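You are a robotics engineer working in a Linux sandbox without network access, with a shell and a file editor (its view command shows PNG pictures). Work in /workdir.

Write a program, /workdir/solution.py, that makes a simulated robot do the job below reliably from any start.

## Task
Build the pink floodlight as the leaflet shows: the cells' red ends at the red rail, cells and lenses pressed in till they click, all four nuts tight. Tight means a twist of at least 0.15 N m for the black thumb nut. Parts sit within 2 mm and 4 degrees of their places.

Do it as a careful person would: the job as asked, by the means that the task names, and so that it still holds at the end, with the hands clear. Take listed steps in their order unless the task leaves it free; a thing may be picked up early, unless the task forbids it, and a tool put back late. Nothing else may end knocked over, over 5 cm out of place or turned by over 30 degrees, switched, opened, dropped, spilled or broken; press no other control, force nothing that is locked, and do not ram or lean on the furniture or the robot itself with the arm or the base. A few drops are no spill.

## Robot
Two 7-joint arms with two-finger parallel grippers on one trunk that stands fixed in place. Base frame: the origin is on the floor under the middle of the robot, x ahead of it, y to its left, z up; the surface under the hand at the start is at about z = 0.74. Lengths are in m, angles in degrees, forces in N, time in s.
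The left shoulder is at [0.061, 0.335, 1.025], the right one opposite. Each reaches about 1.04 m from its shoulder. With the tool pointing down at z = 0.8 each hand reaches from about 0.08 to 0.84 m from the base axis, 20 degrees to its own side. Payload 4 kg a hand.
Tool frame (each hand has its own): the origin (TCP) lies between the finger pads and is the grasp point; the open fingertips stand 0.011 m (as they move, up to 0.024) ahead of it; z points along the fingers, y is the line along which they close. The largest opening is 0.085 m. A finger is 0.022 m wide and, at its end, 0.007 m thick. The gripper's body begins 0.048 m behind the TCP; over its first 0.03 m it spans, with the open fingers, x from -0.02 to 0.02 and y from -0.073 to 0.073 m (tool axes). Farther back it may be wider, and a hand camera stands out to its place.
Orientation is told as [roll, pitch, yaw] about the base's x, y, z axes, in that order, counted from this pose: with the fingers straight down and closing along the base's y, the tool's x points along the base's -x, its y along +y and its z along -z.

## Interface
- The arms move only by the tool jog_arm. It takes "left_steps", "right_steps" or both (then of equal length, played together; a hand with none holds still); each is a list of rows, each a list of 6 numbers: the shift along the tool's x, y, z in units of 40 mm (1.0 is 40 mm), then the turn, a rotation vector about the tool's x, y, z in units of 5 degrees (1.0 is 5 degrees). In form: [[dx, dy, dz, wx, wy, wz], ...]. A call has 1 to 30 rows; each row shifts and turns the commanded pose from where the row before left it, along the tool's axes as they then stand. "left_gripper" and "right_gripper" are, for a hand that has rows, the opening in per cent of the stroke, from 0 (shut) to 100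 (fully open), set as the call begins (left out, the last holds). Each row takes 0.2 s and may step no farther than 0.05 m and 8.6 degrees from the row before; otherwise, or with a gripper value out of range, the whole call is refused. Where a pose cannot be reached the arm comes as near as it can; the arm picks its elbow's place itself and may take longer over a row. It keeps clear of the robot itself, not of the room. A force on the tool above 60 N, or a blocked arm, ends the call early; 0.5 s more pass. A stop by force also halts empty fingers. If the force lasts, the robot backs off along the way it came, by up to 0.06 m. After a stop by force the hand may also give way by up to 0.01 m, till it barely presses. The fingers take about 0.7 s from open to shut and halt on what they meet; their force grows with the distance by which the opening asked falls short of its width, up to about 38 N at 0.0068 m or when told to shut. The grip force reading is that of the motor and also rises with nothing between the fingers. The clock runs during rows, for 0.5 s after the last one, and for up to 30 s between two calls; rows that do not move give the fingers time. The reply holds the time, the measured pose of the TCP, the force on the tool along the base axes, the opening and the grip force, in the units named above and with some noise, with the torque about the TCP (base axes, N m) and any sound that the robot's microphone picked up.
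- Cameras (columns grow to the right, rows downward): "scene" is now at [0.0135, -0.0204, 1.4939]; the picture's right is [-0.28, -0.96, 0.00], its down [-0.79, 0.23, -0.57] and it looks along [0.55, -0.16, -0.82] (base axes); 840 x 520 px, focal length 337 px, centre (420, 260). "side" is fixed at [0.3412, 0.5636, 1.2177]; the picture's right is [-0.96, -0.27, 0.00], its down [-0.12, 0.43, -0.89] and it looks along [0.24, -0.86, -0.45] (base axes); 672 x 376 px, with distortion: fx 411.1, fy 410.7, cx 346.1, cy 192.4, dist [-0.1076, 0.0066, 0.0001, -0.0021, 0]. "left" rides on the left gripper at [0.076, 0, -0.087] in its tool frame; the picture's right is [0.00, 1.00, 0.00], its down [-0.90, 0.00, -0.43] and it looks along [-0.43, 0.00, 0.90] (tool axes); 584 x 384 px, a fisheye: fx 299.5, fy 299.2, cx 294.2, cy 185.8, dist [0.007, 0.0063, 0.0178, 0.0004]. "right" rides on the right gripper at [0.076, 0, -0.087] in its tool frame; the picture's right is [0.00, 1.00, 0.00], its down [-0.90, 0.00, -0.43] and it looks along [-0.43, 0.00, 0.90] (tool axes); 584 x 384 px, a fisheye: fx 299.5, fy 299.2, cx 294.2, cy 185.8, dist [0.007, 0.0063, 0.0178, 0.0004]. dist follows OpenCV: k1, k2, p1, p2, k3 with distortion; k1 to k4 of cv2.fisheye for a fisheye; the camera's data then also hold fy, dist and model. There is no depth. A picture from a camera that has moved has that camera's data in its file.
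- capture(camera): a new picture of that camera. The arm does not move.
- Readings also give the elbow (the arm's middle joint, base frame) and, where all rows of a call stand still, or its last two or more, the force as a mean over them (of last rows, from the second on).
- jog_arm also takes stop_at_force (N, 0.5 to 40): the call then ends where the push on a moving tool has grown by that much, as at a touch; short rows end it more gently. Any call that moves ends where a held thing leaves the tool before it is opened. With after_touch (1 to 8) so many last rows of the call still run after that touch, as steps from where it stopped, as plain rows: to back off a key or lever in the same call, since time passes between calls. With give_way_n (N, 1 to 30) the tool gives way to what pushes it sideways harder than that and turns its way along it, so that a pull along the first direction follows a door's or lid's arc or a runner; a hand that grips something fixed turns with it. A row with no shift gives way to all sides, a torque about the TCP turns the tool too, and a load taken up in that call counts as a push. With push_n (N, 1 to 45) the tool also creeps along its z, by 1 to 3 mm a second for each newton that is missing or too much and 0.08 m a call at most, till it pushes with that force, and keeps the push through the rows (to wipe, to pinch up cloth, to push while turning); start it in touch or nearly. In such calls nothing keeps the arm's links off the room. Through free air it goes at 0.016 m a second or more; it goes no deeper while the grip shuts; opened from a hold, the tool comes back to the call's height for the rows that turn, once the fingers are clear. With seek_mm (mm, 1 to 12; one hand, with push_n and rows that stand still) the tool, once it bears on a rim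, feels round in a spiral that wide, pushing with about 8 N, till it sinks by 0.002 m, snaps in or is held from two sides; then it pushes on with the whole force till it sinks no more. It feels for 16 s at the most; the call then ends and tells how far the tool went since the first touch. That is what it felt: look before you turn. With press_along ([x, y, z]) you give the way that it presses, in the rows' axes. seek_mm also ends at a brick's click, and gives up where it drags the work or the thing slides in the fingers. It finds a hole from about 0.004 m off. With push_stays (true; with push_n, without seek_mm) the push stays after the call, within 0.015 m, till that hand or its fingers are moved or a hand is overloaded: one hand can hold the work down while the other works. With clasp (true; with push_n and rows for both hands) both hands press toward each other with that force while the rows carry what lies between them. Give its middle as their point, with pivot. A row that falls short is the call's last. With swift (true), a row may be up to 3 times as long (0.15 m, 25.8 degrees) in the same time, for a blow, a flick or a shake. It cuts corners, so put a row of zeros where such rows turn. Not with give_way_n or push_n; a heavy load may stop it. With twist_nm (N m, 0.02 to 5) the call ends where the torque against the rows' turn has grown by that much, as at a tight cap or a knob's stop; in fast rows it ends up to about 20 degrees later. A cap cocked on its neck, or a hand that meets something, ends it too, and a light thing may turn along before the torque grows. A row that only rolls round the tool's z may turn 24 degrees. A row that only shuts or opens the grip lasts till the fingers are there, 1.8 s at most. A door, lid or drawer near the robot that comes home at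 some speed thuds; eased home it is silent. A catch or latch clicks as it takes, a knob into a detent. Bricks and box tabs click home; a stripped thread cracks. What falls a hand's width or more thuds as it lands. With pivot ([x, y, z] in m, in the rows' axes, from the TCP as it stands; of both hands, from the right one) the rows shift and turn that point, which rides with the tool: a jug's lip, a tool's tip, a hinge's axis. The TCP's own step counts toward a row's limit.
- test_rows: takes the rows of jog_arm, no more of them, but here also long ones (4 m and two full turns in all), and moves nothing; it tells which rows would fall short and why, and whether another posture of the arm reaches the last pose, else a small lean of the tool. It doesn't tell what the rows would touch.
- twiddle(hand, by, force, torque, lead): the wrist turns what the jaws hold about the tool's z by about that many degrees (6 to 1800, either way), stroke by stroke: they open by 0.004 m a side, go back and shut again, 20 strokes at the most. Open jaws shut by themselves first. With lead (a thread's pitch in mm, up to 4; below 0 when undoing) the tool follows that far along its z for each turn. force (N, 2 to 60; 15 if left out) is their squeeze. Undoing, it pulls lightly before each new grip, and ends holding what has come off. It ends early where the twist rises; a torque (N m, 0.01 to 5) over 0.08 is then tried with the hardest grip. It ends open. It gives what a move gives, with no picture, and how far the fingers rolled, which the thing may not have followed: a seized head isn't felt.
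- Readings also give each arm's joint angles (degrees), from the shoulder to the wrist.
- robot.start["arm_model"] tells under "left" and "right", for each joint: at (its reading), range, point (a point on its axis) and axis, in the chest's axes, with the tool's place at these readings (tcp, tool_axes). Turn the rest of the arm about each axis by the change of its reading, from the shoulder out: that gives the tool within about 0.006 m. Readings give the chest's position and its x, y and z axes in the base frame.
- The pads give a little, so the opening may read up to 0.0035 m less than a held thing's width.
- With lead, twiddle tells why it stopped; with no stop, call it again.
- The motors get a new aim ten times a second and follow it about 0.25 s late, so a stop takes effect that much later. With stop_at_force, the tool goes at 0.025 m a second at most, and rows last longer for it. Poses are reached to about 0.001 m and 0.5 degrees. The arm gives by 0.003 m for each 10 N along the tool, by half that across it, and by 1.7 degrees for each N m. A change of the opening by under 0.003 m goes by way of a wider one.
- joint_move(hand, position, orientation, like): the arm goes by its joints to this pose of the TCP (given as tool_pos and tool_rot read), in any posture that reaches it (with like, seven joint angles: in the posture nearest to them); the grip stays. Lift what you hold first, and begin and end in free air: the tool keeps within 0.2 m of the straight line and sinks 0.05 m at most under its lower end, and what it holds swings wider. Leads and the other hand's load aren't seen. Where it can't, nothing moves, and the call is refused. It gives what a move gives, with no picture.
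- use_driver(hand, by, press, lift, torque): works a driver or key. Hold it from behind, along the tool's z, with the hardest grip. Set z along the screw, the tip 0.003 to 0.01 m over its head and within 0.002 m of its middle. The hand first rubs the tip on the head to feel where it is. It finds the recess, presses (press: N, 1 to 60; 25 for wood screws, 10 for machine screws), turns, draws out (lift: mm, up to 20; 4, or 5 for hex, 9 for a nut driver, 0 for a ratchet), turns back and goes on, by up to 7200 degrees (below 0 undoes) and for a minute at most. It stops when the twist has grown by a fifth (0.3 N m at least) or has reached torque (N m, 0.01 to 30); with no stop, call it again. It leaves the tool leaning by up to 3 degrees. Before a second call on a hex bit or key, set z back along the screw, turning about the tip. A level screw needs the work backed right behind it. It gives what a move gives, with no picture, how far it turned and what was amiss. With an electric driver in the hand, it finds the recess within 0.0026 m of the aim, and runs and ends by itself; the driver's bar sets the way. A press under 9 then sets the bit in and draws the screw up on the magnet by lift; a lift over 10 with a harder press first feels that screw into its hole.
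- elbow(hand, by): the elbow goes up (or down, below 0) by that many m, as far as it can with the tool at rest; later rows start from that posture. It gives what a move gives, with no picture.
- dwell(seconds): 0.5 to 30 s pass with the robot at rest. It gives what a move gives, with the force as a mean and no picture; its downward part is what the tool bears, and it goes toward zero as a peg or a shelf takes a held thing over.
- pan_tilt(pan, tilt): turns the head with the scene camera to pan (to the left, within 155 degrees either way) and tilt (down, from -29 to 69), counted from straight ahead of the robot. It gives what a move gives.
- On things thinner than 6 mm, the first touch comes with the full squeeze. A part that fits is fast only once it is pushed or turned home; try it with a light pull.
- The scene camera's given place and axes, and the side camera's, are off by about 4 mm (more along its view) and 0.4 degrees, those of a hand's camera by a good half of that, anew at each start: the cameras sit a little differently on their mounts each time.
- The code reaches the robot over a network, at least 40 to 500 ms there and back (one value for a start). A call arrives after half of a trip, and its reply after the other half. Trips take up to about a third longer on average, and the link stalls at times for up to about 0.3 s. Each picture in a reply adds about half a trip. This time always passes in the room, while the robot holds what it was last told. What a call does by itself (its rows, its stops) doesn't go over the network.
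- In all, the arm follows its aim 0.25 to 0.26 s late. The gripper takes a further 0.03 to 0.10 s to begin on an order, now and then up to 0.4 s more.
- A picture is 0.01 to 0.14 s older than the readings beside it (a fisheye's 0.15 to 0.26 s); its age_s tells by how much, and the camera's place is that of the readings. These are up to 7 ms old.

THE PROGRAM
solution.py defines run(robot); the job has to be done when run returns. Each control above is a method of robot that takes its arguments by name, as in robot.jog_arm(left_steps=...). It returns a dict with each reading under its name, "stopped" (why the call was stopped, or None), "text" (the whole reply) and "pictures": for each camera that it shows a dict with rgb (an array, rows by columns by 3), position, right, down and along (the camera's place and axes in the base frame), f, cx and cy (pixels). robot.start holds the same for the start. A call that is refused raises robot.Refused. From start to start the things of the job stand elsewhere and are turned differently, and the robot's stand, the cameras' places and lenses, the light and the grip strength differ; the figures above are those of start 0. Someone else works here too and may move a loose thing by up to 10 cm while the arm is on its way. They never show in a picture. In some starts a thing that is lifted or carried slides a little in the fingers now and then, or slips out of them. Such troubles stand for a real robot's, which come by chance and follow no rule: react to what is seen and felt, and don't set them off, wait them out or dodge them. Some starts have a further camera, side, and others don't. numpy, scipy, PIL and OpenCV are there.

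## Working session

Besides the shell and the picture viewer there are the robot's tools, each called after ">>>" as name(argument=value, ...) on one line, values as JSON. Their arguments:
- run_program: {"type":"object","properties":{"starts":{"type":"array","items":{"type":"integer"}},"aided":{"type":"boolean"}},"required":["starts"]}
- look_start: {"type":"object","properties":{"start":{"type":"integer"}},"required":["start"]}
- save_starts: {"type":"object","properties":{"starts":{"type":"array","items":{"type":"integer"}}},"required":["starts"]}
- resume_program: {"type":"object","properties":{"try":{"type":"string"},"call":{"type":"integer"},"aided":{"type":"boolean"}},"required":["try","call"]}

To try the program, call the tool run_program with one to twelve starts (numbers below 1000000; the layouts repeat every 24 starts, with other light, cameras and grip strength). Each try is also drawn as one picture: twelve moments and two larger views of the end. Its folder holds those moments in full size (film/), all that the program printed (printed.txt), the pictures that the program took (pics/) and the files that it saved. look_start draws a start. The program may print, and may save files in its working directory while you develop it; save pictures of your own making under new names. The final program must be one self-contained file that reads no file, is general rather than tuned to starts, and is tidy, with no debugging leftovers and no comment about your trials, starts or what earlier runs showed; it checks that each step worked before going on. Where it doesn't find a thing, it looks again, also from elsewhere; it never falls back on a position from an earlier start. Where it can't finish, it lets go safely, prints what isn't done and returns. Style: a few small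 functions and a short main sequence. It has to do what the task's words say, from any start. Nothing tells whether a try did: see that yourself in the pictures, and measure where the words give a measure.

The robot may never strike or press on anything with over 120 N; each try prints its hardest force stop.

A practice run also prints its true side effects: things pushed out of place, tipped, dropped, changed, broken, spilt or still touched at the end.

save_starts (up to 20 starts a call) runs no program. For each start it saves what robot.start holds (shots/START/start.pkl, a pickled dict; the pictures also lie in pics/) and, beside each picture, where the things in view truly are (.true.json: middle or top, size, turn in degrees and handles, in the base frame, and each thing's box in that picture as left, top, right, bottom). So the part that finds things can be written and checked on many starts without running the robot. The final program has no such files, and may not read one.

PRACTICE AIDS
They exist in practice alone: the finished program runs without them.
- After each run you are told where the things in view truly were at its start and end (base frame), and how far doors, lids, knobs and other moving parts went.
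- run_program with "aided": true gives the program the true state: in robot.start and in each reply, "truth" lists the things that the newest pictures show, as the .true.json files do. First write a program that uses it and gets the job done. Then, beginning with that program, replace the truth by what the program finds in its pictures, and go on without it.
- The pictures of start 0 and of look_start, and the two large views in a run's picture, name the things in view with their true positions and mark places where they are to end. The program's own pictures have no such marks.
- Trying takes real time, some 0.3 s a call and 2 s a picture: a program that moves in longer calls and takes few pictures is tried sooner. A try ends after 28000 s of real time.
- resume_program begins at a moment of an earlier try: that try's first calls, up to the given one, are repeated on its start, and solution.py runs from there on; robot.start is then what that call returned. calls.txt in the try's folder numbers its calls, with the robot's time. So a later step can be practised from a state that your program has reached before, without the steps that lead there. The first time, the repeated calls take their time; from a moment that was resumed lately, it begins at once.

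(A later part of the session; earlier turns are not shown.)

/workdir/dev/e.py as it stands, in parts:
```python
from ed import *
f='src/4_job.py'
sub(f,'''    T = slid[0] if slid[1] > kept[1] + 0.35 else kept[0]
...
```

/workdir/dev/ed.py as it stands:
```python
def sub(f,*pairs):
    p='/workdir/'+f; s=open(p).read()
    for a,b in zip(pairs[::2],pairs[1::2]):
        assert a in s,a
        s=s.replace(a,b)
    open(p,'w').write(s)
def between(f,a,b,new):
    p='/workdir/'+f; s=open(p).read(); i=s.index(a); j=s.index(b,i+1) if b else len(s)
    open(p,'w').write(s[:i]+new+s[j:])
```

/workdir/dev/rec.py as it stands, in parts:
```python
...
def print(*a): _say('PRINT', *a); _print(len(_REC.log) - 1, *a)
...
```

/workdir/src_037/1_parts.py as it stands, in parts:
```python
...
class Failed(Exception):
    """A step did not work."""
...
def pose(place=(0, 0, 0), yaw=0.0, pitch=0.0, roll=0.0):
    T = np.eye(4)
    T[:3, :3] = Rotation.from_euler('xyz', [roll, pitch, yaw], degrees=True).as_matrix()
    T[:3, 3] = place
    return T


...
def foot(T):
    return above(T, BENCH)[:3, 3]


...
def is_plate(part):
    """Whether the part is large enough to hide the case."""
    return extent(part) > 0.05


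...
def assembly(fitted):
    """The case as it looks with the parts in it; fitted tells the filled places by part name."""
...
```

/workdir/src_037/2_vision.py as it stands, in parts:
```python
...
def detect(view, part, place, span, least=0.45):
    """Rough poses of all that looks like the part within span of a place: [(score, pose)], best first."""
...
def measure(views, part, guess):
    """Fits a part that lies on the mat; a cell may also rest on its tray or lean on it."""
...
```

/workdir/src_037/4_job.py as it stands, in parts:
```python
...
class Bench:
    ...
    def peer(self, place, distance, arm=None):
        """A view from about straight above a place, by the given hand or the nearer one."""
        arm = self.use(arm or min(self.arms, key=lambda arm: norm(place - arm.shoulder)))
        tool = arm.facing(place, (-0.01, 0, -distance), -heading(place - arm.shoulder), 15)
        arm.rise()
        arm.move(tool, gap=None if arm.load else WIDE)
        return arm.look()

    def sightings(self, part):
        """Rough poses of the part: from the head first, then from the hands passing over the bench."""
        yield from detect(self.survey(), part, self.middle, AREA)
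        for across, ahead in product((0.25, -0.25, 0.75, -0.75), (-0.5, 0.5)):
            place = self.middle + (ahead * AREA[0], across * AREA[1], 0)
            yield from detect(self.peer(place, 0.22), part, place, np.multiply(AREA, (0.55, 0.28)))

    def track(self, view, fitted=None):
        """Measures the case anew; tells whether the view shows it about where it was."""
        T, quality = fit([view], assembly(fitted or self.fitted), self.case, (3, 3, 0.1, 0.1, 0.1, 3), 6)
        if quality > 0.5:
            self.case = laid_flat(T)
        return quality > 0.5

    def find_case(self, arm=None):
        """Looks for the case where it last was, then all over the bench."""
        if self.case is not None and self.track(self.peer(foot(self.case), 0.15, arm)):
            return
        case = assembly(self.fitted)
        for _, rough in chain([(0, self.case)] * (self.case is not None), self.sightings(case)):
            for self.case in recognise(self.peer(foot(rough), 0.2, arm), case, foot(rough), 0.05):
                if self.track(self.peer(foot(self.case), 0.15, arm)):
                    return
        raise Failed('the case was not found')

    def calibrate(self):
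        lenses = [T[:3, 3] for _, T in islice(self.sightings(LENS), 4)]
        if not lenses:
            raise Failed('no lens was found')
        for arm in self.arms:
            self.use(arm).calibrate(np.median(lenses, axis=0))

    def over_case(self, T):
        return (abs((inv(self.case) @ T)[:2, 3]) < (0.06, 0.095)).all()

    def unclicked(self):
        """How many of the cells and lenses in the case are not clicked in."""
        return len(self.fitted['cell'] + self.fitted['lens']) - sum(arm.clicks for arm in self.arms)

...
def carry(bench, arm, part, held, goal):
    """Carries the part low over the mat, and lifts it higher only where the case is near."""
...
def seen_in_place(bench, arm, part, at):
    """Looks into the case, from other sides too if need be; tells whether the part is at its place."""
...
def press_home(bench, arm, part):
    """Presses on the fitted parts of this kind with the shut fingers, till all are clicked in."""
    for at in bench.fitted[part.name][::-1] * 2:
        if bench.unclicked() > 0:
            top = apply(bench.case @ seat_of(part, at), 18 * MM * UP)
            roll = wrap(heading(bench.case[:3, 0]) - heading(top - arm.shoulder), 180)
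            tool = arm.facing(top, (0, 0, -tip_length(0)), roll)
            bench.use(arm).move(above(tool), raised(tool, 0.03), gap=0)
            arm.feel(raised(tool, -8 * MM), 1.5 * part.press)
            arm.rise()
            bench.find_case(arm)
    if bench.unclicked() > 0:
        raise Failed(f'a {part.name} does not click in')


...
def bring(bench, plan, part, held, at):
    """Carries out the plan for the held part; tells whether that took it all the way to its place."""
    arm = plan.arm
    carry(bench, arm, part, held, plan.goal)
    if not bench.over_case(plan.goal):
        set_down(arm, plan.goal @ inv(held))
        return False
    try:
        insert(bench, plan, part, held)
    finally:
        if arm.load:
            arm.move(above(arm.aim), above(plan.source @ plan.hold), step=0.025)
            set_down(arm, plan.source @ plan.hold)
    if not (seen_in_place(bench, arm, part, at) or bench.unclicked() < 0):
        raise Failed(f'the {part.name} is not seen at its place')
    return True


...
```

```bash
cd /workdir/dev && python - <<'E'
from ed import *
between('src/4_job.py',"        if self.case is not None and self.track(","    def calibrate(self):",
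'''        last, case = self.case, assembly(self.fitted)
        if last is not None and self.track(self.peer(foot(last), 0.15, arm)):
            return
        for _, rough in chain([(0, last)] * (last is not None), self.sightings(case)):
            view = self.peer(foot(rough), 0.2, arm)
            for _, T in detect(view, case, foot(rough), 0.05, 0.35):
                if self.fitted['board'] and T[:3, 0] @ last[:3, 0] < 0:
                    T = T @ pose(yaw=180)       # with its rail covered it looks alike both ways round
                self.case, quality = measure([view], case, T)
                if quality > 0.6 and self.track(self.peer(foot(self.case), 0.15, arm)):
                    return
        self.case = last
        raise Failed('the case was not found')

''')
sub('src/4_job.py',
"""        if bench.unclicked() > 0:
            top =""","""        if part.press and bench.unclicked() > 0:
            top =""",
"raise Failed(f'a {part.name} does not click in')","raise Failed('a cell or a lens is not clicked in')",
"""    if not (seen_in_place(bench, arm, part, at) or bench.unclicked() < 0):
""","""    if not seen_in_place(bench, arm, part, at) and arm.clicks <= clicks:
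""",
"""    arm = plan.arm
    carry(bench""","""    arm, clicks = plan.arm, plan.arm.clicks
    carry(bench""")
E
cat > x5.py <<'E'


# dev: pretend that the case was moved
_rng = np.random.default_rng(); _done = set()
def _shift(bench, tag):
    d = _rng.uniform(.015, .07); a = _rng.uniform(0, 6.28); old = bench.case
    bench.case = pose((min(d * np.cos(a), .01), d * np.sin(a), 0)) @ old @ pose(yaw=_rng.uniform(-8, 8))
    _done.add(tag); print('MOVED', tag, ((bench.case - old)[:2, 3] * 1000).round())
    return bench.case @ inv(old)
_bring, _screw, _slide = bring, screw_down, slide_case
def bring(bench, plan, part, held, at):
    if bench.over_case(plan.goal) and part.name not in _done and _rng.random() < (.5 if is_plate(part) else .35):
        plan = plan._replace(goal=_shift(bench, part.name) @ plan.goal)
    return _bring(bench, plan, part, held, at)
def screw_down(bench, studs):
    if 'screw' not in _done and _rng.random() < .5: _shift(bench, 'screw')
    return _screw(bench, studs)
E
cd ..; dev/mk.sh dev/x5.py dev/rec.py; python dev/lint.py
```

```text
unused ['_slide', '_restore']
```

>>> run_program(starts=[0,2,7,9,14,20], aided=true)

```text
start 0: the program ran to its end; ended at 1222 s after 653 calls; force stops 0; side effects: none; picture: runs/038_start0/film.png
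truly, at the start (base frame, m): floodlight case middle [0.683, -0.193, 0.775], turned -90.0 degrees; lamp board middle [0.528, -0.495, 0.748], turned 178.0 degrees; pink filter middle [0.72, -0.426, 0.746], turned -92.0 degrees; front frame middle [0.711, 0.03, 0.751], turned -86.0 degrees; lithium cell middle [0.483, 0.124, 0.749], turned -128.0 degrees; lithium cell middle [0.582, 0.067, 0.759], turned 91.0 degrees; lithium cell middle [0.49, 0.013, 0.749], turned 53.0 degrees; lamp lens middle [0.492, -0.092, 0.749], turned 11.0 degrees; lamp lens middle [0.471, -0.289, 0.749], turned -162.0 degrees; lamp lens middle [0.472, -0.186, 0.749], turned -113.0 degrees; lamp lens middle [0.557, -0.064, 0.749], turned -95.0 degrees; lamp lens middle [0.547, -0.123, 0.749], turned 150.0 degrees; lamp lens middle [0.578, -0.223, 0.749], turned -78.0 degrees; black thumb nut middle [0.485, -0.238, 0.748], turned -116.0 degrees; black thumb nut middle [0.479, -0.351, 0.748], turned -104.0 degrees; black thumb nut middle [0.622, -0.337, 0.748], turned -64.0 degrees
truly, at the end (base frame, m): floodlight case middle [0.687, -0.196, 0.775], turned -89.0 degrees; lamp board middle [0.687, -0.197, 0.776], turned -89.0 degrees; pink filter middle [0.686, -0.197, 0.796], turned 91.0 degrees; front frame middle [0.686, -0.196, 0.807], turned -89.0 degrees; lithium cell middle [0.687, -0.196, 0.757], turned -89.0 degrees; lithium cell middle [0.686, -0.158, 0.757], turned -89.0 degrees; lithium cell middle [0.687, -0.234, 0.757], turned -89.0 degrees; lamp lens middle [0.711, -0.196, 0.779], turned -18.0 degrees; lamp lens middle [0.71, -0.156, 0.779], turned 154.0 degrees; lamp lens middle [0.663, -0.197, 0.779], turned -139.0 degrees; lamp lens middle [0.712, -0.236, 0.779],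 turned -125.0 degrees; lamp lens middle [0.664, -0.237, 0.779], turned 67.0 degrees; lamp lens middle [0.662, -0.157, 0.779], turned -95.0 degrees; black thumb nut middle [0.73, -0.282, 0.809], turned -153.0 degrees; black thumb nut middle [0.646, -0.283, 0.809], turned -121.0 degrees; black thumb nut middle [0.643, -0.111, 0.809], turned -94.0 degrees
74 MOVED cell [-42.   8.]
129 MOVED board [-44. -30.]
177 the board does not go into its place; trying again
224 MOVED lens [ 10. -11.]
419 MOVED nut [10. -2.]
651 The floodlight is built.
real 2669 cpu 38

start 2: the program ran to its end; ended at 1581 s after 1028 calls; force stops 0; side effects: none; picture: runs/038_start2/film.png
truly, at the start (base frame, m): floodlight case middle [0.721, -0.022, 0.775], turned -80.0 degrees; lamp board middle [0.571, -0.35, 0.748], turned -24.0 degrees; pink filter middle [0.753, -0.27, 0.746], turned -43.0 degrees; front frame middle [0.747, 0.214, 0.751], turned -83.0 degrees; lithium cell middle [0.523, 0.3, 0.749], turned -20.0 degrees; lithium cell middle [0.619, 0.234, 0.759], turned 90.0 degrees; lithium cell middle [0.619, 0.192, 0.759], turned -90.0 degrees; lamp lens middle [0.553, 0.134, 0.749], turned -37.0 degrees; lamp lens middle [0.531, 0.081, 0.749], turned -89.0 degrees; lamp lens middle [0.483, -0.111, 0.749], turned -153.0 degrees; lamp lens middle [0.535, 0.008, 0.749], turned 111.0 degrees; lamp lens middle [0.58, 0.06, 0.749], turned -39.0 degrees; lamp lens middle [0.635, -0.098, 0.749], turned -97.0 degrees; black thumb nut middle [0.529, -0.064, 0.748], turned -90.0 degrees; black thumb nut middle [0.521, -0.175, 0.748], turned -116.0 degrees; black thumb nut middle [0.587, -0.064, 0.748], turned -90.0 degrees
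truly, at the end (base frame, m): floodlight case middle [0.723, -0.024, 0.775], turned -80.0 degrees; lamp board middle [0.724, -0.024, 0.776], turned -80.0 degrees; pink filter middle [0.723, -0.025, 0.796], turned -80.0 degrees; front frame middle [0.729, 0.008, 0.807], turned -87.0 degrees; lithium cell middle [0.717, 0.013, 0.757], turned -80.0 degrees; lithium cell middle [0.73, -0.061, 0.757], turned -80.0 degrees; lithium cell middle [0.723, -0.024, 0.757], turned -80.0 degrees; lamp lens middle [0.747, -0.02, 0.779], turned -69.0 degrees; lamp lens middle [0.754, -0.06, 0.779], turned -126.0 degrees; lamp lens middle [0.707, -0.068, 0.779], turned -140.0 degrees; lamp lens middle [0.74, 0.019, 0.779], turned 151.0 degrees; lamp lens middle [0.7, -0.029, 0.779], turned -73.0 degrees; lamp lens middle [0.693, 0.011, 0.779], turned -128.0 degrees; black thumb nut middle [0.529, -0.064, 0.748], turned -90.0 degrees; black thumb nut middle [0.521, -0.175, 0.748], turned -116.0 degrees; black thumb nut middle [0.587, -0.064, 0.748], turned -85.0 degrees
98 MOVED cell [10. 15.]
152 MOVED lens [-38.  -9.]
213 the lens has shifted in the fingers; trying again
278 the lens is no longer where it was; trying again
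339 MOVED filter [-26.  37.]
387 the filter does not go into its place; trying again
438 MOVED frame [ 6. 33.]
509 the nut does not go into its place; trying again
533 MOVED nut [-20.   4.]
588 the nut does not go into its place; trying again
660 the nut does not go into its place; trying again
732 the nut does not go into its place; trying again
804 the nut does not go into its place; trying again
876 the nut does not go into its place; trying again
948 the nut does not go into its place; trying again
1020 the nut does not go into its place; trying again
1020 Stopped: a nut could not be fitted
1024 Not done: 4 x nut to fit, 4 x nut to tighten
real 2951 cpu 62

start 7: the program ran to its end; ended at 1405 s after 834 calls; force stops 0; side effects: none; picture: runs/038_start7/film.png
truly, at the start (base frame, m): floodlight case middle [0.683, -0.052, 0.775], turned -90.0 degrees; lamp board middle [0.546, -0.37, 0.748], turned 24.0 degrees; pink filter middle [0.723, -0.277, 0.746], turned -90.0 degrees; front frame middle [0.727, 0.168, 0.751], turned -85.0 degrees; lithium cell middle [0.566, 0.283, 0.755], turned -159.0 degrees; lithium cell middle [0.483, 0.233, 0.749], turned 43.0 degrees; lithium cell middle [0.579, 0.16, 0.759], turned -83.0 degrees; lamp lens middle [0.5, 0.081, 0.749], turned -158.0 degrees; lamp lens middle [0.448, 0.054, 0.749], turned -45.0 degrees; lamp lens middle [0.47, 0.014, 0.749], turned 10.0 degrees; lamp lens middle [0.586, 0.043, 0.749], turned 110.0 degrees; lamp lens middle [0.526, -0.009, 0.749], turned -92.0 degrees; lamp lens middle [0.606, -0.089, 0.749], turned -99.0 degrees; black thumb nut middle [0.488, -0.046, 0.748], turned -45.0 degrees; black thumb nut middle [0.471, -0.186, 0.748], turned 134.0 degrees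; black thumb nut middle [0.608, -0.195, 0.748], turned -94.0 degrees
truly, at the end (base frame, m): floodlight case middle [0.688, -0.067, 0.775], turned -87.0 degrees; lamp board middle [0.688, -0.066, 0.776], turned 93.0 degrees; pink filter middle [0.688, -0.066, 0.796], turned -87.0 degrees; front frame middle [0.687, -0.067, 0.807], turned -87.0 degrees; lithium cell middle [0.686, -0.029, 0.757], turned -88.0 degrees; lithium cell middle [0.69, -0.105, 0.757], turned -87.0 degrees; lithium cell middle [0.688, -0.067, 0.757], turned -87.0 degrees; lamp lens middle [0.662, -0.027, 0.779], turned 175.0 degrees; lamp lens middle [0.664, -0.067, 0.779], turned -39.0 degrees; lamp lens middle [0.712, -0.065, 0.779], turned -24.0 degrees; lamp lens middle [0.714, -0.105, 0.779], turned 100.0 degrees; lamp lens middle [0.71, -0.025, 0.779], turned -130.0 degrees; lamp lens middle [0.666, -0.107, 0.779], turned -66.0 degrees; black thumb nut middle [0.725, 0.021, 0.809], turned -40.0 degrees; black thumb nut middle [0.642, 0.017, 0.809], turned 134.0 degrees; black thumb nut middle [0.65, -0.155, 0.809], turned -102.0 degrees
76 MOVED cell [ 10. -54.]
132 MOVED board [10. -6.]
180 the board does not go into its place; trying again
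252 MOVED lens [-51.   4.]
398 MOVED filter [-53.   4.]
446 the filter does not go into its place; trying again
493 MOVED frame [ 10. -28.]
541 the frame does not go into its place; trying again
616 MOVED nut [-50. -19.]
760 MOVED screw [ -4. -54.]
765 the fingers missed a nut; trying again
832 The floodlight is built.
real 2929 cpu 51

start 9: the program ran to its end; ended at 1660 s after 941 calls; force stops 0; side effects: none; picture: runs/038_start9/film.png
truly, at the start (base frame, m): floodlight case middle [0.683, -0.048, 0.775], turned -95.0 degrees; lamp board middle [0.567, -0.369, 0.748], turned 157.0 degrees; pink filter middle [0.723, -0.277, 0.746], turned -90.0 degrees; front frame middle [0.743, 0.216, 0.751], turned -93.0 degrees; lithium cell middle [0.472, 0.289, 0.749], turned -15.0 degrees; lithium cell middle [0.476, 0.101, 0.749], turned -91.0 degrees; lithium cell middle [0.589, 0.175, 0.759], turned -95.0 degrees; lamp lens middle [0.444, 0.044, 0.749], turned 173.0 degrees; lamp lens middle [0.502, 0.033, 0.749], turned -94.0 degrees; lamp lens middle [0.483, -0.05, 0.749], turned -156.0 degrees; lamp lens middle [0.628, 0.1, 0.749], turned -67.0 degrees; lamp lens middle [0.55, 0.055, 0.749], turned -92.0 degrees; lamp lens middle [0.568, -0.042, 0.749], turned -56.0 degrees; black thumb nut middle [0.472, -0.117, 0.748], turned -60.0 degrees; black thumb nut middle [0.494, -0.22, 0.748], turned -60.0 degrees; black thumb nut middle [0.554, -0.117, 0.748], turned -89.0 degrees
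truly, at the end (base frame, m): floodlight case middle [0.685, -0.062, 0.775], turned -93.0 degrees; lamp board middle [0.684, -0.062, 0.776], turned -93.0 degrees; pink filter middle [0.684, -0.061, 0.796], turned -93.0 degrees; front frame middle [0.684, -0.062, 0.807], turned -93.0 degrees; lithium cell middle [0.686, -0.024, 0.758], turned -93.0 degrees; lithium cell middle [0.683, -0.1, 0.757], turned -93.0 degrees; lithium cell middle [0.685, -0.062, 0.757], turned -93.0 degrees; lamp lens middle [0.706, -0.103, 0.779], turned 95.0 degrees; lamp lens middle [0.662, -0.021, 0.779], turned -114.0 degrees; lamp lens middle [0.658, -0.1, 0.779], turned 174.0 degrees; lamp lens middle [0.66, -0.061, 0.779], turned -117.0 degrees; lamp lens middle [0.71, -0.023, 0.779], turned -127.0 degrees; lamp lens middle [0.708, -0.063, 0.779], turned -93.0 degrees; black thumb nut middle [0.639, -0.146, 0.809], turned 89.0 degrees; black thumb nut middle [0.647, 0.026, 0.809], turned -52.0 degrees; black thumb nut middle [0.723, -0.15, 0.809], turned -118.0 degrees
123 MOVED board [-31. -15.]
171 the board does not go into its place; trying again
196 a part slipped out of the right hand; trying again
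259 MOVED lens [-43. -13.]
267 the lens has shifted in the fingers; trying again
472 MOVED filter [-37.  13.]
520 the filter does not go into its place; trying again
567 MOVED frame [10. 23.]
615 the frame does not go into its place; trying again
664 MOVED nut [-6. 55.]
781 MOVED screw [-15.  16.]
786 the fingers missed a nut; trying again
939 The floodlight is built.
real 3465 cpu 59

start 14: the program ran to its end; ended at 1169 s after 697 calls; force stops 0; side effects: none; picture: runs/038_start14/film.png
truly, at the start (base frame, m): floodlight case middle [0.719, -0.016, 0.775], turned -90.0 degrees; lamp board middle [0.603, -0.261, 0.748], turned -92.0 degrees; pink filter middle [0.76, -0.243, 0.746], turned -91.0 degrees; front frame middle [0.744, 0.216, 0.751], turned -93.0 degrees; lithium cell middle [0.601, 0.333, 0.749], turned -37.0 degrees; lithium cell middle [0.521, 0.256, 0.749], turned 115.0 degrees; lithium cell middle [0.629, 0.171, 0.759], turned -91.0 degrees; lamp lens middle [0.525, 0.173, 0.749], turned 97.0 degrees; lamp lens middle [0.56, 0.056, 0.749], turned -56.0 degrees; lamp lens middle [0.504, 0.025, 0.749], turned -56.0 degrees; lamp lens middle [0.581, 0.098, 0.749], turned -93.0 degrees; lamp lens middle [0.62, 0.076, 0.749], turned 138.0 degrees; lamp lens middle [0.586, 0.002, 0.749], turned -68.0 degrees; black thumb nut middle [0.516, -0.054, 0.748], turned 32.0 degrees; black thumb nut middle [0.519, -0.135, 0.748], turned 27.0 degrees; black thumb nut middle [0.555, -0.088, 0.748], turned -85.0 degrees
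truly, at the end (base frame, m): floodlight case middle [0.721, -0.02, 0.775], turned -88.0 degrees; lamp board middle [0.722, -0.02, 0.776], turned -88.0 degrees; pink filter middle [0.721, -0.02, 0.796], turned -87.0 degrees; front frame middle [0.72, -0.02, 0.807], turned -88.0 degrees; lithium cell middle [0.72, 0.018, 0.758], turned 90.0 degrees; lithium cell middle [0.723, -0.058, 0.757], turned -88.0 degrees; lithium cell middle [0.721, -0.02, 0.758], turned -88.0 degrees; lamp lens middle [0.698, -0.021, 0.779], turned 56.0 degrees; lamp lens middle [0.744, 0.021, 0.779], turned -30.0 degrees; lamp lens middle [0.747, -0.059, 0.779], turned -117.0 degrees; lamp lens middle [0.746, -0.019, 0.779], turned -135.0 degrees; lamp lens middle [0.699, -0.061, 0.779], turned 126.0 degrees; lamp lens middle [0.696, 0.019, 0.779], turned -33.0 degrees; black thumb nut middle [0.676, 0.064, 0.809], turned 35.0 degrees; black thumb nut middle [0.683, -0.107, 0.809], turned 8.0 degrees; black thumb nut middle [0.76, 0.068, 0.809], turned -82.0 degrees
72 the cell is no longer where it was; trying again
113 MOVED cell [-26.  63.]
222 MOVED lens [10. -7.]
323 MOVED filter [-24. -33.]
371 the filter does not go into its place; trying again
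474 MOVED nut [-15.  10.]
508 a part slipped out of the right hand; trying again
695 The floodlight is built.
real 2682 cpu 44

start 20: the program ran to its end; ended at 666 s after 455 calls; force stops 0; side effects: wf board is still touched; picture: runs/038_start20/film.png
truly, at the start (base frame, m): floodlight case middle [0.719, -0.087, 0.775], turned -90.0 degrees; lamp board middle [0.603, -0.347, 0.748], turned -76.0 degrees; pink filter middle [0.767, -0.326, 0.746], turned -97.0 degrees; front frame middle [0.759, 0.138, 0.751], turned -90.0 degrees; lithium cell middle [0.624, 0.266, 0.749], turned -43.0 degrees; lithium cell middle [0.513, 0.185, 0.749], turned 66.0 degrees; lithium cell middle [0.613, 0.124, 0.759], turned -91.0 degrees; lamp lens middle [0.507, 0.039, 0.749], turned -35.0 degrees; lamp lens middle [0.565, 0.054, 0.749], turned -89.0 degrees; lamp lens middle [0.499, -0.189, 0.749], turned -111.0 degrees; lamp lens middle [0.64, 0.049, 0.749], turned -65.0 degrees; lamp lens middle [0.565, -0.026, 0.749], turned -109.0 degrees; lamp lens middle [0.616, -0.116, 0.749], turned -102.0 degrees; black thumb nut middle [0.54, -0.105, 0.748], turned -84.0 degrees; black thumb nut middle [0.499, -0.258, 0.748], turned 70.0 degrees; black thumb nut middle [0.563, -0.157, 0.748], turned -78.0 degrees
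truly, at the end (base frame, m): floodlight case middle [0.724, -0.089, 0.775], turned -91.0 degrees; lamp board middle [0.402, -0.425, 0.982], turned -14.0 degrees; pink filter middle [0.767, -0.326, 0.746], turned -97.0 degrees; front frame middle [0.759, 0.138, 0.751], turned -90.0 degrees; lithium cell middle [0.723, -0.127, 0.757], turned 89.0 degrees; lithium cell middle [0.725, -0.051, 0.757], turned -91.0 degrees; lithium cell middle [0.724, -0.089, 0.757], turned -91.0 degrees; lamp lens middle [0.507, 0.039, 0.749], turned -35.0 degrees; lamp lens middle [0.565, 0.054, 0.749], turned -89.0 degrees; lamp lens middle [0.499, -0.189, 0.749], turned -111.0 degrees; lamp lens middle [0.64, 0.049, 0.749], turned -65.0 degrees; lamp lens middle [0.565, -0.026, 0.749], turned -109.0 degrees; lamp lens middle [0.616, -0.116, 0.749], turned -102.0 degrees; black thumb nut middle [0.54, -0.105, 0.748], turned -84.0 degrees; black thumb nut middle [0.499, -0.258, 0.748], turned 70.0 degrees; black thumb nut middle [0.563, -0.157, 0.748], turned -78.0 degrees
122 MOVED board [-7. 25.]
170 the board does not go into its place; trying again
207 no board was found within reach; trying again
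240 no board was found within reach; trying again
294 no board was found within reach; trying again
327 no board was found within reach; trying again
360 no board was found within reach; trying again
414 no board was found within reach; trying again
447 no board was found within reach; trying again
447 Stopped: a board could not be fitted
451 Not done: 1 x board to fit, 6 x lens to fit, 1 x filter to fit, 1 x frame to fit, 4 x nut to fit, 4 x nut to tighten
real 1422 cpu 49
```

```bash
cd /workdir && wc -l src/*.py && cat src/4_job.py
```

```text
  244 src/1_parts.py
  259 src/2_vision.py
  267 src/3_arm.py
  532 src/4_job.py
 1302 total
# ---------------------------------------------------------------- finding things

AREA = (0.19, 0.47)     # half sides of the stretch of bench on which the parts lie
SIDES = [(0, 0, 0), (-0.03, 0.055, 0), (-0.03, -0.055, 0)]     # shifts for three views of one place


class Bench:
    """The two arms and what is known about the work."""

    def __init__(self, robot):
        self.robot = robot
        self.arms = [Arm(robot, 'left'), Arm(robot, 'right')]
        self.middle = np.array([0.62, 0.0, BENCH])
        self.case = self.overview = None
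        self.holder = None          # the arm that last held a part
        self.fitted = {name: [] for name in SEAT}
        self.depths = dict.fromkeys(STUDS, 0.0)     # how far each nut has been screwed down
        self.tight = set()

    def use(self, arm):
        """Parks every hand but this one."""
        for other in self.arms:
            if other is not arm:
                other.rise()
                other.park()
        return arm

    def survey(self):
        self.use(None)
        picture = self.robot.capture(camera='scene')['pictures']['scene']
        self.overview = View(picture, camera_pose(picture))
        return self.overview

    def peer(self, place, distance, arm=None):
        """A view from about straight above a place, by the given hand or the nearer one."""
        arm = self.use(arm or min(self.arms, key=lambda arm: norm(place - arm.shoulder)))
        tool = arm.facing(place, (-0.01, 0, -distance), -heading(place - arm.shoulder), 15)
        arm.rise()
        arm.move(tool, gap=None if arm.load else WIDE)
        return arm.look()

    def sightings(self, part):
        """Rough poses of the part: from the head first, then from the hands passing over the bench."""
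        yield from detect(self.survey(), part, self.middle, AREA)
        for across, ahead in product((0.25, -0.25, 0.75, -0.75), (-0.5, 0.5)):
            place = self.middle + (ahead * AREA[0], across * AREA[1], 0)
            yield from detect(self.peer(place, 0.22), part, place, np.multiply(AREA, (0.55, 0.28)))

    def track(self, view, fitted=None):
        """Measures the case anew; tells whether the view shows it about where it was."""
        T, quality = fit([view], assembly(fitted or self.fitted), self.case, (3, 3, 0.1, 0.1, 0.1, 3), 6)
        if quality > 0.5:
            self.case = laid_flat(T)
        return quality > 0.5

    def find_case(self, arm=None):
        """Looks for the case where it last was, then all over the bench."""
        last, case = self.case, assembly(self.fitted)
        if last is not None and self.track(self.peer(foot(last), 0.15, arm)):
            return
        for _, rough in chain([(0, last)] * (last is not None), self.sightings(case)):
            view = self.peer(foot(rough), 0.2, arm)
            for _, T in detect(view, case, foot(rough), 0.05, 0.35):
                if self.fitted['board'] and T[:3, 0] @ last[:3, 0] < 0:
                    T = T @ pose(yaw=180)       # with its rail covered it looks alike both ways round
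                self.case, quality = measure([view], case, T)
                if quality > 0.6 and self.track(self.peer(foot(self.case), 0.15, arm)):
                    return
        self.case = last
        raise Failed('the case was not found')

    def calibrate(self):
        lenses = [T[:3, 3] for _, T in islice(self.sightings(LENS), 4)]
        if not lenses:
            raise Failed('no lens was found')
        for arm in self.arms:
            self.use(arm).calibrate(np.median(lenses, axis=0))

    def over_case(self, T):
        return (abs((inv(self.case) @ T)[:2, 3]) < (0.06, 0.095)).all()

    def unclicked(self):
        """How many of the cells and lenses in the case are not clicked in."""
        return len(self.fitted['cell'] + self.fitted['lens']) - sum(arm.clicks for arm in self.arms)

    def free_places(self, radius, ignore=()):
        """Places with bare mat all round, those that both hands reach well first."""
        places, room = clearance_map(self.overview, self.middle, (0.2, 0.45), 3 * MM, ignore)
        places = places[::5, ::5][room[::5, ::5] > radius]
        return sorted(places, key=lambda place: max(norm(place - arm.shoulder) for arm in self.arms))


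def examine(bench, plan, part):
    """Measures the part from two sides, trying others where it gleams: its pose and a view, or None."""
    arm, T, views = bench.use(plan.arm), plan.source, []
    tool = plan.source @ plan.hold
    inward = -unit(arm.span(tool))
    aside = np.copysign(0.06, inward @ tool[:3, 1]) * tool[:3, 1]
    for shift in (aside + 0.012 * inward, np.zeros(3), -0.05 * tool[:3, 0], -aside):
        arm.move(above(pose(foot(T) - foot(plan.source) + shift) @ tool), gap=WIDE)
        view = arm.look()
        found = recognise(view, part, foot(T), 0.015 if views else 0.04)
        if found:
            T = min(found, key=lambda other: apart(other, T))
            views.append(view)
        elif not detect(view, part, foot(T), 0.04, 0.3):
            return None
        if len(views) == 2:
            T, quality = measure(views, part, T)
            return (T, view) if quality > 0.35 else None
    return None


# ---------------------------------------------------------------- moving parts

def plan_move(bench, part, T, goals, view=None):
    """Plans the way to a goal or, where no grip serves both ends, to a better place on the mat."""
    if view is not None and not part.period:
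        own = apply(T, drum(15, 0, 19))
        places, room = clearance_map(view, foot(T), 0.06, 1.5 * MM, [own])

    def hindrance(tool, width):
        cost = max(0, 8 - clearance(apply(tool, hand_points(width + SLACK)), bench.case) / MM) ** 2 / 2
        if view is not None and not part.period:
            tips = apply(tool, slab(8, (width + SLACK) / 2 / MM + 4, 20, 20))
            cells = ((tips - places[0, 0])[:, :2] / (1.5 * MM)).astype(int)
            cost += max(0, 10 - room[tuple(cells.T)].min() / MM) ** 2 / 10
        return cost

    plan = choose_grip(bench.arms, part, alike(T, part.period), goals, hindrance)
    if plan and plan.cost < 7:
        return plan
    for place in bench.free_places(extent(part) + 0.012, [apply(T, outgrown(part))])[:12]:
        stops = [S for S in alike(pose(place), 30) if angle_between(S[:3, 0], bench.case[:3, 0]) < 65]
        first = choose_grip(bench.arms, part, alike(T, part.period), stops, hindrance)
        second = first and choose_grip(bench.arms, part, alike(first.goal, part.period), goals)
        if second and (not plan or second.cost + 3 < plan.cost):
            return first
    return plan


def take(bench, plan, part):
    """Grips the part after a last look at it; returns its pose in the tool's frame."""
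    arm, tool = bench.use(plan.arm), plan.source @ plan.hold
    back = unit(UP - tool[2, 1] * tool[:3, 1])
    near = pose(0.025 * back) @ tool
    arm.move(above(near, max(TRAVEL, near[2, 3] + 0.03)), near, gap=plan.width + SLACK)
    T, quality = fit([arm.look()], part, plan.source, (1.5, 1.5, 0.1, 0.1, 0.1, 1))
    if quality < 0.25:
        raise Failed(f'the {part.name} is no longer where it was')
    tool = T @ plan.hold
    arm.move(pose(0.021 * back) @ tool, step=3 * MM)
    arm.feel(tool, 5, 3 * MM)
    if arm.tool[2, 3] > tool[2, 3] + 4 * MM:
        raise Failed(f'a finger met something beside the {part.name}')
    held = inv(plan.hold)
    held[:3, 3] = (inv(arm.tool) @ T)[:3, 3] * (1, 0, 1)
    arm.grip(0)
    if abs(arm.gap - plan.width) > 3.5 * MM:
        arm.let_go()
        raise Failed(f'the fingers missed the {part.name}')
    bench.holder, arm.load = arm, arm.gap
    return held


def fetch(bench, part, goals):
    """Finds a loose part of this kind and grips it; returns the plan and its pose in the hand."""
    for _, rough in bench.sightings(part):
        if bench.over_case(rough):
            continue
        plan = plan_move(bench, part, rough, goals)
        seen = plan and examine(bench, plan, part)
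        plan = seen and plan_move(bench, part, seen[0], goals, seen[1])
        if plan:
            return plan, take(bench, plan, part)
    raise Failed(f'no {part.name} was found within reach')


def carry(bench, arm, part, held, goal):
    """Carries the part low over the mat, and lifts it higher only where the case is near."""
    def is_clear(T):
        return (clearance(apply(T, hand_points(round(arm.gap, 3))), bench.case) > 0.01
                and clearance(foot(T @ held), bench.case) > extent(part) + 0.02)

    low, tool = raised(arm.aim, 0.04), goal @ inv(held)
    way = [low] + arm.path(low, above(tool, low[2, 3]), 0.01)
    clear = list(takewhile(is_clear, way))
    if len(clear) == len(way):
        arm.move(low, way[-1], step=0.025)
    else:
        last, high = (clear or way[:1])[-1], max(TRAVEL, low[2, 3] + 0.035)
        arm.move(low, last, above(last, high), above(tool, high), step=0.025)


def regard(bench, arm, part, held):
    """Looks at the part in the fingers; returns its pose there and whether the case seems in place."""
    view, T = arm.look(), arm.tool @ held
    axes = pose(T[:3, 3] - arm.tool[:3, 3]) @ arm.tool
    kept = fit([view], part, T, (2, 0.3, 0.3, 0.2, 0.3, 0.5), 8, axes)
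    slid = fit([view], part, T, (4, 0.3, 4, 0.2, 8, 0.5), 14, axes)
    if slid[1] > max(0.55 if part.period else 0.85, kept[1] + 0.35):
        T = slid[0]
    elif kept[1] > 0.4:
        T = kept[0]
    view.hide([apply(T, outgrown(part, 1))])
    return inv(arm.tool) @ T, is_plate(part) or bench.track(view)


def click_in(arm, part, tool, clicks):
    """Presses till one more click is heard; tells whether the part is fast."""
    for force in (part.press, 1.7 * part.press):
        if arm.clicks == clicks:
            arm.feel(raised(arm.aim, -25 * MM), force)
    if apart(arm.tool, tool) > 2 * MM:
        arm.move(pose((foot(tool) - foot(arm.tool)) / 2) @ arm.aim, step=2 * MM)
    return arm.clicks > clicks or arm.holds_fast()


def start_thread(arm, part, held):
    """Presses the nut on its stud and turns it a little; tells whether its thread has taken."""
    nut = raised(arm.aim, -1.5 * MM) @ held
    arm.move(*[nut @ pose(yaw=-angle) @ inv(held) for angle in range(0, part.twist + 1, 5)])
    return arm.holds_fast()


def lower(arm, part, tool, held):
    """Lowers the part till it bears and makes it fast there; tells whether it went in."""
    clicks = arm.clicks
    touched = arm.feel(raised(tool, -5 * MM), 4)
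    height = arm.tool[2, 3] - tool[2, 3]
    if part.press:
        return (arm.clicks > clicks or height < part.entry / 2) and click_in(arm, part, tool, clicks)
    if part.twist:
        return touched and start_thread(arm, part, held)
    return touched and abs(height) < 1.8 * MM


def insert(bench, plan, part, held):
    """Sets the held part into its place, searching round it if need be, and lets go."""
    arm, seat = plan.arm, inv(bench.case) @ plan.goal @ pose(yaw=part.twist / 2)
    gripped, (held, in_place) = held, regard(bench, arm, part, held)
    if not part.period and norm((held - gripped)[:3, 3]) > 1.2 * MM:
        raise Failed(f'the {part.name} has shifted in the fingers')
    if not in_place:
        bench.find_case(arm)
        arm.move(above(bench.case @ seat @ inv(held)))
    for dx, dy in [(0, 0), *sorted(product((0, -1, 1), repeat=2), key=norm)]:
        arm.move(raised(bench.case @ seat @ inv(held), part.entry + 0.012), step=0.025)
        held, _ = regard(bench, arm, part, held)
        tool = bench.case @ pose((dx * MM, dy * MM, 0)) @ seat @ inv(held)
        arm.move(raised(tool, part.entry + 6 * MM), step=2.5 * MM)
        if lower(arm, part, tool, held):
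            return arm.let_go(3.4 * MM if part.press else 8 * MM)
    raise Failed(f'the {part.name} does not go into its place')


def set_down(arm, tool):
    arm.move(raised(tool, 0.025), step=0.025)
    arm.feel(raised(tool, -3 * MM), 4)
    arm.let_go()


def seen_in_place(bench, arm, part, at):
    """Looks into the case, from other sides too if need be; tells whether the part is at its place."""
    fitted = {**bench.fitted, part.name: bench.fitted[part.name] + [at]}
    for shift in SIDES:
        view = bench.peer(foot(bench.case) + shift, 0.14, arm)
        if bench.track(view, fitted):
            seat = bench.case @ seat_of(part, at)
            T, quality = fit([view], part, seat, LYING, 5)
            if quality > 0.55 and apart(T, seat) < 2 * MM:
                return True
    return False


def press_home(bench, arm, part):
    """Presses on the fitted parts of this kind with the shut fingers, till all are clicked in."""
    for at in bench.fitted[part.name][::-1] * 2:
        if part.press and bench.unclicked() > 0:
            top = apply(bench.case @ seat_of(part, at), 18 * MM * UP)
            roll = wrap(heading(bench.case[:3, 0]) - heading(top - arm.shoulder), 180)
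            tool = arm.facing(top, (0, 0, -tip_length(0)), roll)
            bench.use(arm).move(above(tool), raised(tool, 0.03), gap=0)
            arm.feel(raised(tool, -8 * MM), 1.5 * part.press)
            arm.rise()
            bench.find_case(arm)
    if bench.unclicked() > 0:
        raise Failed('a cell or a lens is not clicked in')


def ways_in(case, part, at):
    """The poses at its place in which a part leaves room for the fingers."""
    seat = case @ seat_of(part, at)
    return [rolled(seat, 6 * np.sign(at[1]))] if part is CELL else alike(seat, 15 if part is NUT else 180)


def bring(bench, plan, part, held, at):
    """Carries out the plan for the held part; tells whether that took it all the way to its place."""
    arm, clicks = plan.arm, plan.arm.clicks
    carry(bench, arm, part, held, plan.goal)
    if not bench.over_case(plan.goal):
        set_down(arm, plan.goal @ inv(held))
        return False
    try:
        insert(bench, plan, part, held)
    finally:
        if arm.load:
            arm.move(above(arm.aim), above(plan.source @ plan.hold), step=0.025)
            set_down(arm, plan.source @ plan.hold)
    if not seen_in_place(bench, arm, part, at) and arm.clicks <= clicks:
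        raise Failed(f'the {part.name} is not seen at its place')
    return True


def lies_at(part, T, goal):
    corners = part.shapes[0].points
    return any(abs(apply(S, corners) - apply(goal, corners)).max() < 3 * MM for S in alike(T, part.period))


def find_fallen(bench, part):
    """The pose of the part that was last held, if it now lies tilted, on something or in the case."""
    arm, place = bench.holder, bench.holder.spot
    if not is_plate(part):
        bench.find_case(arm)
    views = [bench.peer(place + shift, 0.14 + 0.8 * extent(part), arm) for shift in SIDES]
    filled = [bench.case @ seat_of(part, at) for at in bench.fitted[part.name]]
    for T in recognise_fallen(views, part, place, 0.09):
        astray = not lies_at(part, T, laid_flat(T)) if is_plate(part) else bench.over_case(T)
        if astray and all(norm((T - seat)[:3, 3]) > 0.012 for seat in filled):
            return T
    return None


def retrieve(bench, part, T, home, goals):
    """Grips a fallen part, to lay it on the mat or, failing that, to bring it straight to a goal."""
    def hindrance(tool, width):
        room = clearance(apply(tool, hand_points(width + SLACK)), bench.case) / MM
        return max(0, 5 - room) ** 2 + (angle_between(-UP, tool[:3, 2]) / 15) ** 2 if room else np.inf

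    sources = [rolled(T, angle) for angle in range(-24, 25, 6)] if part is CELL else alike(T, part.period)
    bench.survey()
    places = bench.free_places(extent(part) + 0.012)[:3]
    stops = alike(home, 180) + [S for place in places for S in alike(pose(place), 60)]
    for ends in (stops, goals):
        plan = choose_grip(bench.arms, part, sources, ends, hindrance)
        if plan:
            return plan, take(bench, plan, part)
    raise Failed(f'the fallen {part.name} cannot be gripped')


def install(bench, part, at):
    """Brings one part to its place in the case; after a mishap it looks where the part has got to."""
    home, mishap = None, False
    for _ in range(8):
        try:
            fallen = find_fallen(bench, part) if mishap and home is not None else None
            if fallen is None:
                if mishap:
                    bench.find_case()
                plan, held = fetch(bench, part, ways_in(bench.case, part, at))
                home = plan.source
            elif lies_at(part, fallen, bench.case @ seat_of(part, at)):
                break
            else:
                plan, held = retrieve(bench, part, fallen, home, ways_in(bench.case, part, at))
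            if bring(bench, plan, part, held, at):
                break
        except Failed as trouble:
            print(f'{trouble}; trying again')
            mishap = True
    else:
        raise Failed(f'a {part.name} could not be fitted')
    bench.fitted[part.name].append(at)
    press_home(bench, bench.holder, part)


# ---------------------------------------------------------------- the nuts

FLAT = 45               # a nut's flats repeat after this turn
STROKE = 7 * FLAT
TIGHT = 0.24            # N m: the twist that is asked for, 0.15, with room for the readings' noise


def stud(case, at):
    return (case @ seat_of(NUT, at))[:3, 3]


def nearer_pose(bench):
    """The nearest free pose of the case in which each hand stands upright over its two studs."""
    def reached(case):
        return all(norm(bench.arms[at[1] < 0].span(above(pose(stud(case, at)) @ FINGERS_DOWN)))
                   < ARM_LENGTH - 0.012 for at in STUDS)

    def cost(case):
        rim = apply(case, slab(58, 100, 0, 0, 20))
        cells = np.clip(((rim - places[0, 0])[:, :2] / (3 * MM)).astype(int), 0, len(room) - 1)
        return (apart(case, bench.case) + angle_between(case[:3, 0], bench.case[:3, 0]) * MM
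                + 5 * max(0, 0.025 - room[tuple(cells.T)].min()))

    own = apply(bench.case, slab(75, 115, 0, 90))
    places, room = clearance_map(bench.survey(), foot(bench.case), 0.3, 3 * MM, [own])
    cases = [pose((dx * MM, dy * MM, 0)) @ bench.case @ pose(yaw=yaw)
             for dx, dy, yaw in product(range(0, -180, -10), range(-60, 61, 20), range(-20, 21, 5))]
    cases = list(filter(reached, cases))
    if not cases:
        raise Failed('the studs are out of reach')
    return min(cases, key=cost)


def slide_case(bench, goal):
    """Slides the case over the mat by the bar of its frame."""
    for _ in range(4):
        if apart(bench.case, goal) < 6 * MM and angle_between(bench.case[:3, 0], goal[:3, 0]) < 3:
            return
        plan = choose_grip(bench.arms, FRAME, [bench.case @ seat_of(FRAME)], [goal @ seat_of(FRAME)])
        if not plan:
            break
        with attempt():
            held = take(bench, plan, FRAME)
            plan.arm.move(plan.goal @ inv(held), step=5 * MM, stop_at_force=25)
            bench.case = laid_flat(plan.arm.tool @ held)
        plan.arm.let_go()
        bench.find_case(plan.arm)
    raise Failed('the case cannot be slid to where it should be')


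def spin(angle, pitch=0.0, step=22.5):
    """Rows that roll the tool and follow a thread."""
    count = max(1, int(np.ceil(abs(angle) / step)))
    return [(np.array([0, 0, pitch / MM / 360, 0, 0, 1]) * angle / count / ROW_UNITS).tolist()] * count


def free_turn(roll):
    """The turn, in whole flats, that is left of a stroke at this roll of the wrist."""
    return (roll + STROKE / 2 + 1) // FLAT * FLAT


def straddle(arm, place):
    """Sets the open fingers round a nut, with the wrist wound back; returns the tool's place."""
    tool = arm.facing(place, (0, 0, -0.029), STROKE / 2)
    arm.move(raised(tool, 0.025), gap=0.036)
    if arm.feel(tool, 5):
        raise Failed('a finger met a nut')
    return tool[:3, 3]


def tighten(arm):
    """Turns on in small steps with the full grip; tells whether the nut has come to be tight."""
    arm.grip(0)
    twists = [0.0, 0.0]
    while arm.roll(arm.aim) > -STROKE / 2 and len(twists) < 25:
        jog({arm: spin(4)})
        twists.append(arm.moment[2])
        if np.mean(twists[-3:]) > TIGHT:
            return True
    return False


def wind_back(arm, place):
    """Rows that, once the fingers are open, centre the tool on a place and wind the wrist back."""
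    upright = pose(place, decompose(arm.aim)[1]) @ FINGERS_DOWN
    return STILL * 2 + arm.rows(upright) + spin(-free_turn(-arm.roll(arm.aim)))


def screw_down(bench, studs):
    """Screws down two opposite nuts ({arm: stud}); each hand keeps the case still for the other."""
    places = {arm: straddle(arm, stud(bench.case, at)) for arm, at in studs.items()}
    for _ in range(16):
        rolls = {arm: arm.roll(arm.aim) for arm, at in studs.items() if at not in bench.tight}
        strokes = {arm: spin(free_turn(roll), THREAD_PITCH) for arm, roll in rolls.items()}
        stiff = jog({arm: STILL * 3 + strokes.get(arm, []) + STILL for arm in studs}, 0.0205, twist_nm=0.1)
        if min(arm.gap for arm in studs) < 0.0215:
            raise Failed('the fingers missed a nut')
        for arm, roll in rolls.items():
            firm, at = stiff and tighten(arm), studs[arm]
            bench.depths[at] += (roll - arm.roll(arm.aim)) / 360 * THREAD_PITCH
            if firm and bench.depths[at] < 0.8 * THREAD_LENGTH:
                raise Failed('a nut jams before it is down')
            if firm:
                bench.tight.add(at)
        if bench.tight.issuperset(studs.values()):
            return
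        jog({arm: wind_back(arm, places[arm] - min(bench.depths[at], THREAD_LENGTH) * UP)
             for arm, at in studs.items()}, 0.034)
    raise Failed('a nut does not get tight')


def fasten(bench):
    """Tightens the nuts with the case drawn nearer to the hands, and puts the case back."""
    home, near = bench.case, nearer_pose(bench)
    left, right = bench.arms
    for (x, y), _ in product(STUDS[1::2], range(3)):
        studs = {left: (x, y), right: (-x, -y)}
        if not bench.tight.issuperset(studs.values()):
            slide_case(bench, near)
            bench.find_case(left)
            with attempt():
                screw_down(bench, studs)
            for arm in studs:
                arm.let_go(SLACK)
            bench.find_case(left)
    slide_case(bench, home)


# ---------------------------------------------------------------- the job

STEPS = [(CELL, BAYS), (BOARD, MIDDLE), (LENS, SOCKETS), (FILTER, MIDDLE), (FRAME, MIDDLE), (NUT, STUDS)]


def report(bench):
    missing = {f'{part.name} to fit': len(places) - len(bench.fitted[part.name]) for part, places in STEPS}
    missing.update({'part to click in': bench.unclicked(), 'nut to tighten': len(STUDS) - len(bench.tight)})
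    undone = [f'{count} x {what}' for what, count in missing.items() if count > 0]
    print('Not done: ' + ', '.join(undone) if undone else 'The floodlight is built.')


def run(robot):
    bench = Bench(robot)
    try:
        bench.calibrate()
        bench.find_case()
        bench.middle = foot(bench.case) - (0.1, 0, 0)
        for part, places in STEPS:
            for at in places:
                install(bench, part, at)
        fasten(bench)
    except (Failed, robot.Refused) as trouble:
        print(f'Stopped: {trouble}')
        for arm in bench.arms:
            arm.let_go()
    report(bench)
    bench.use(None)
```

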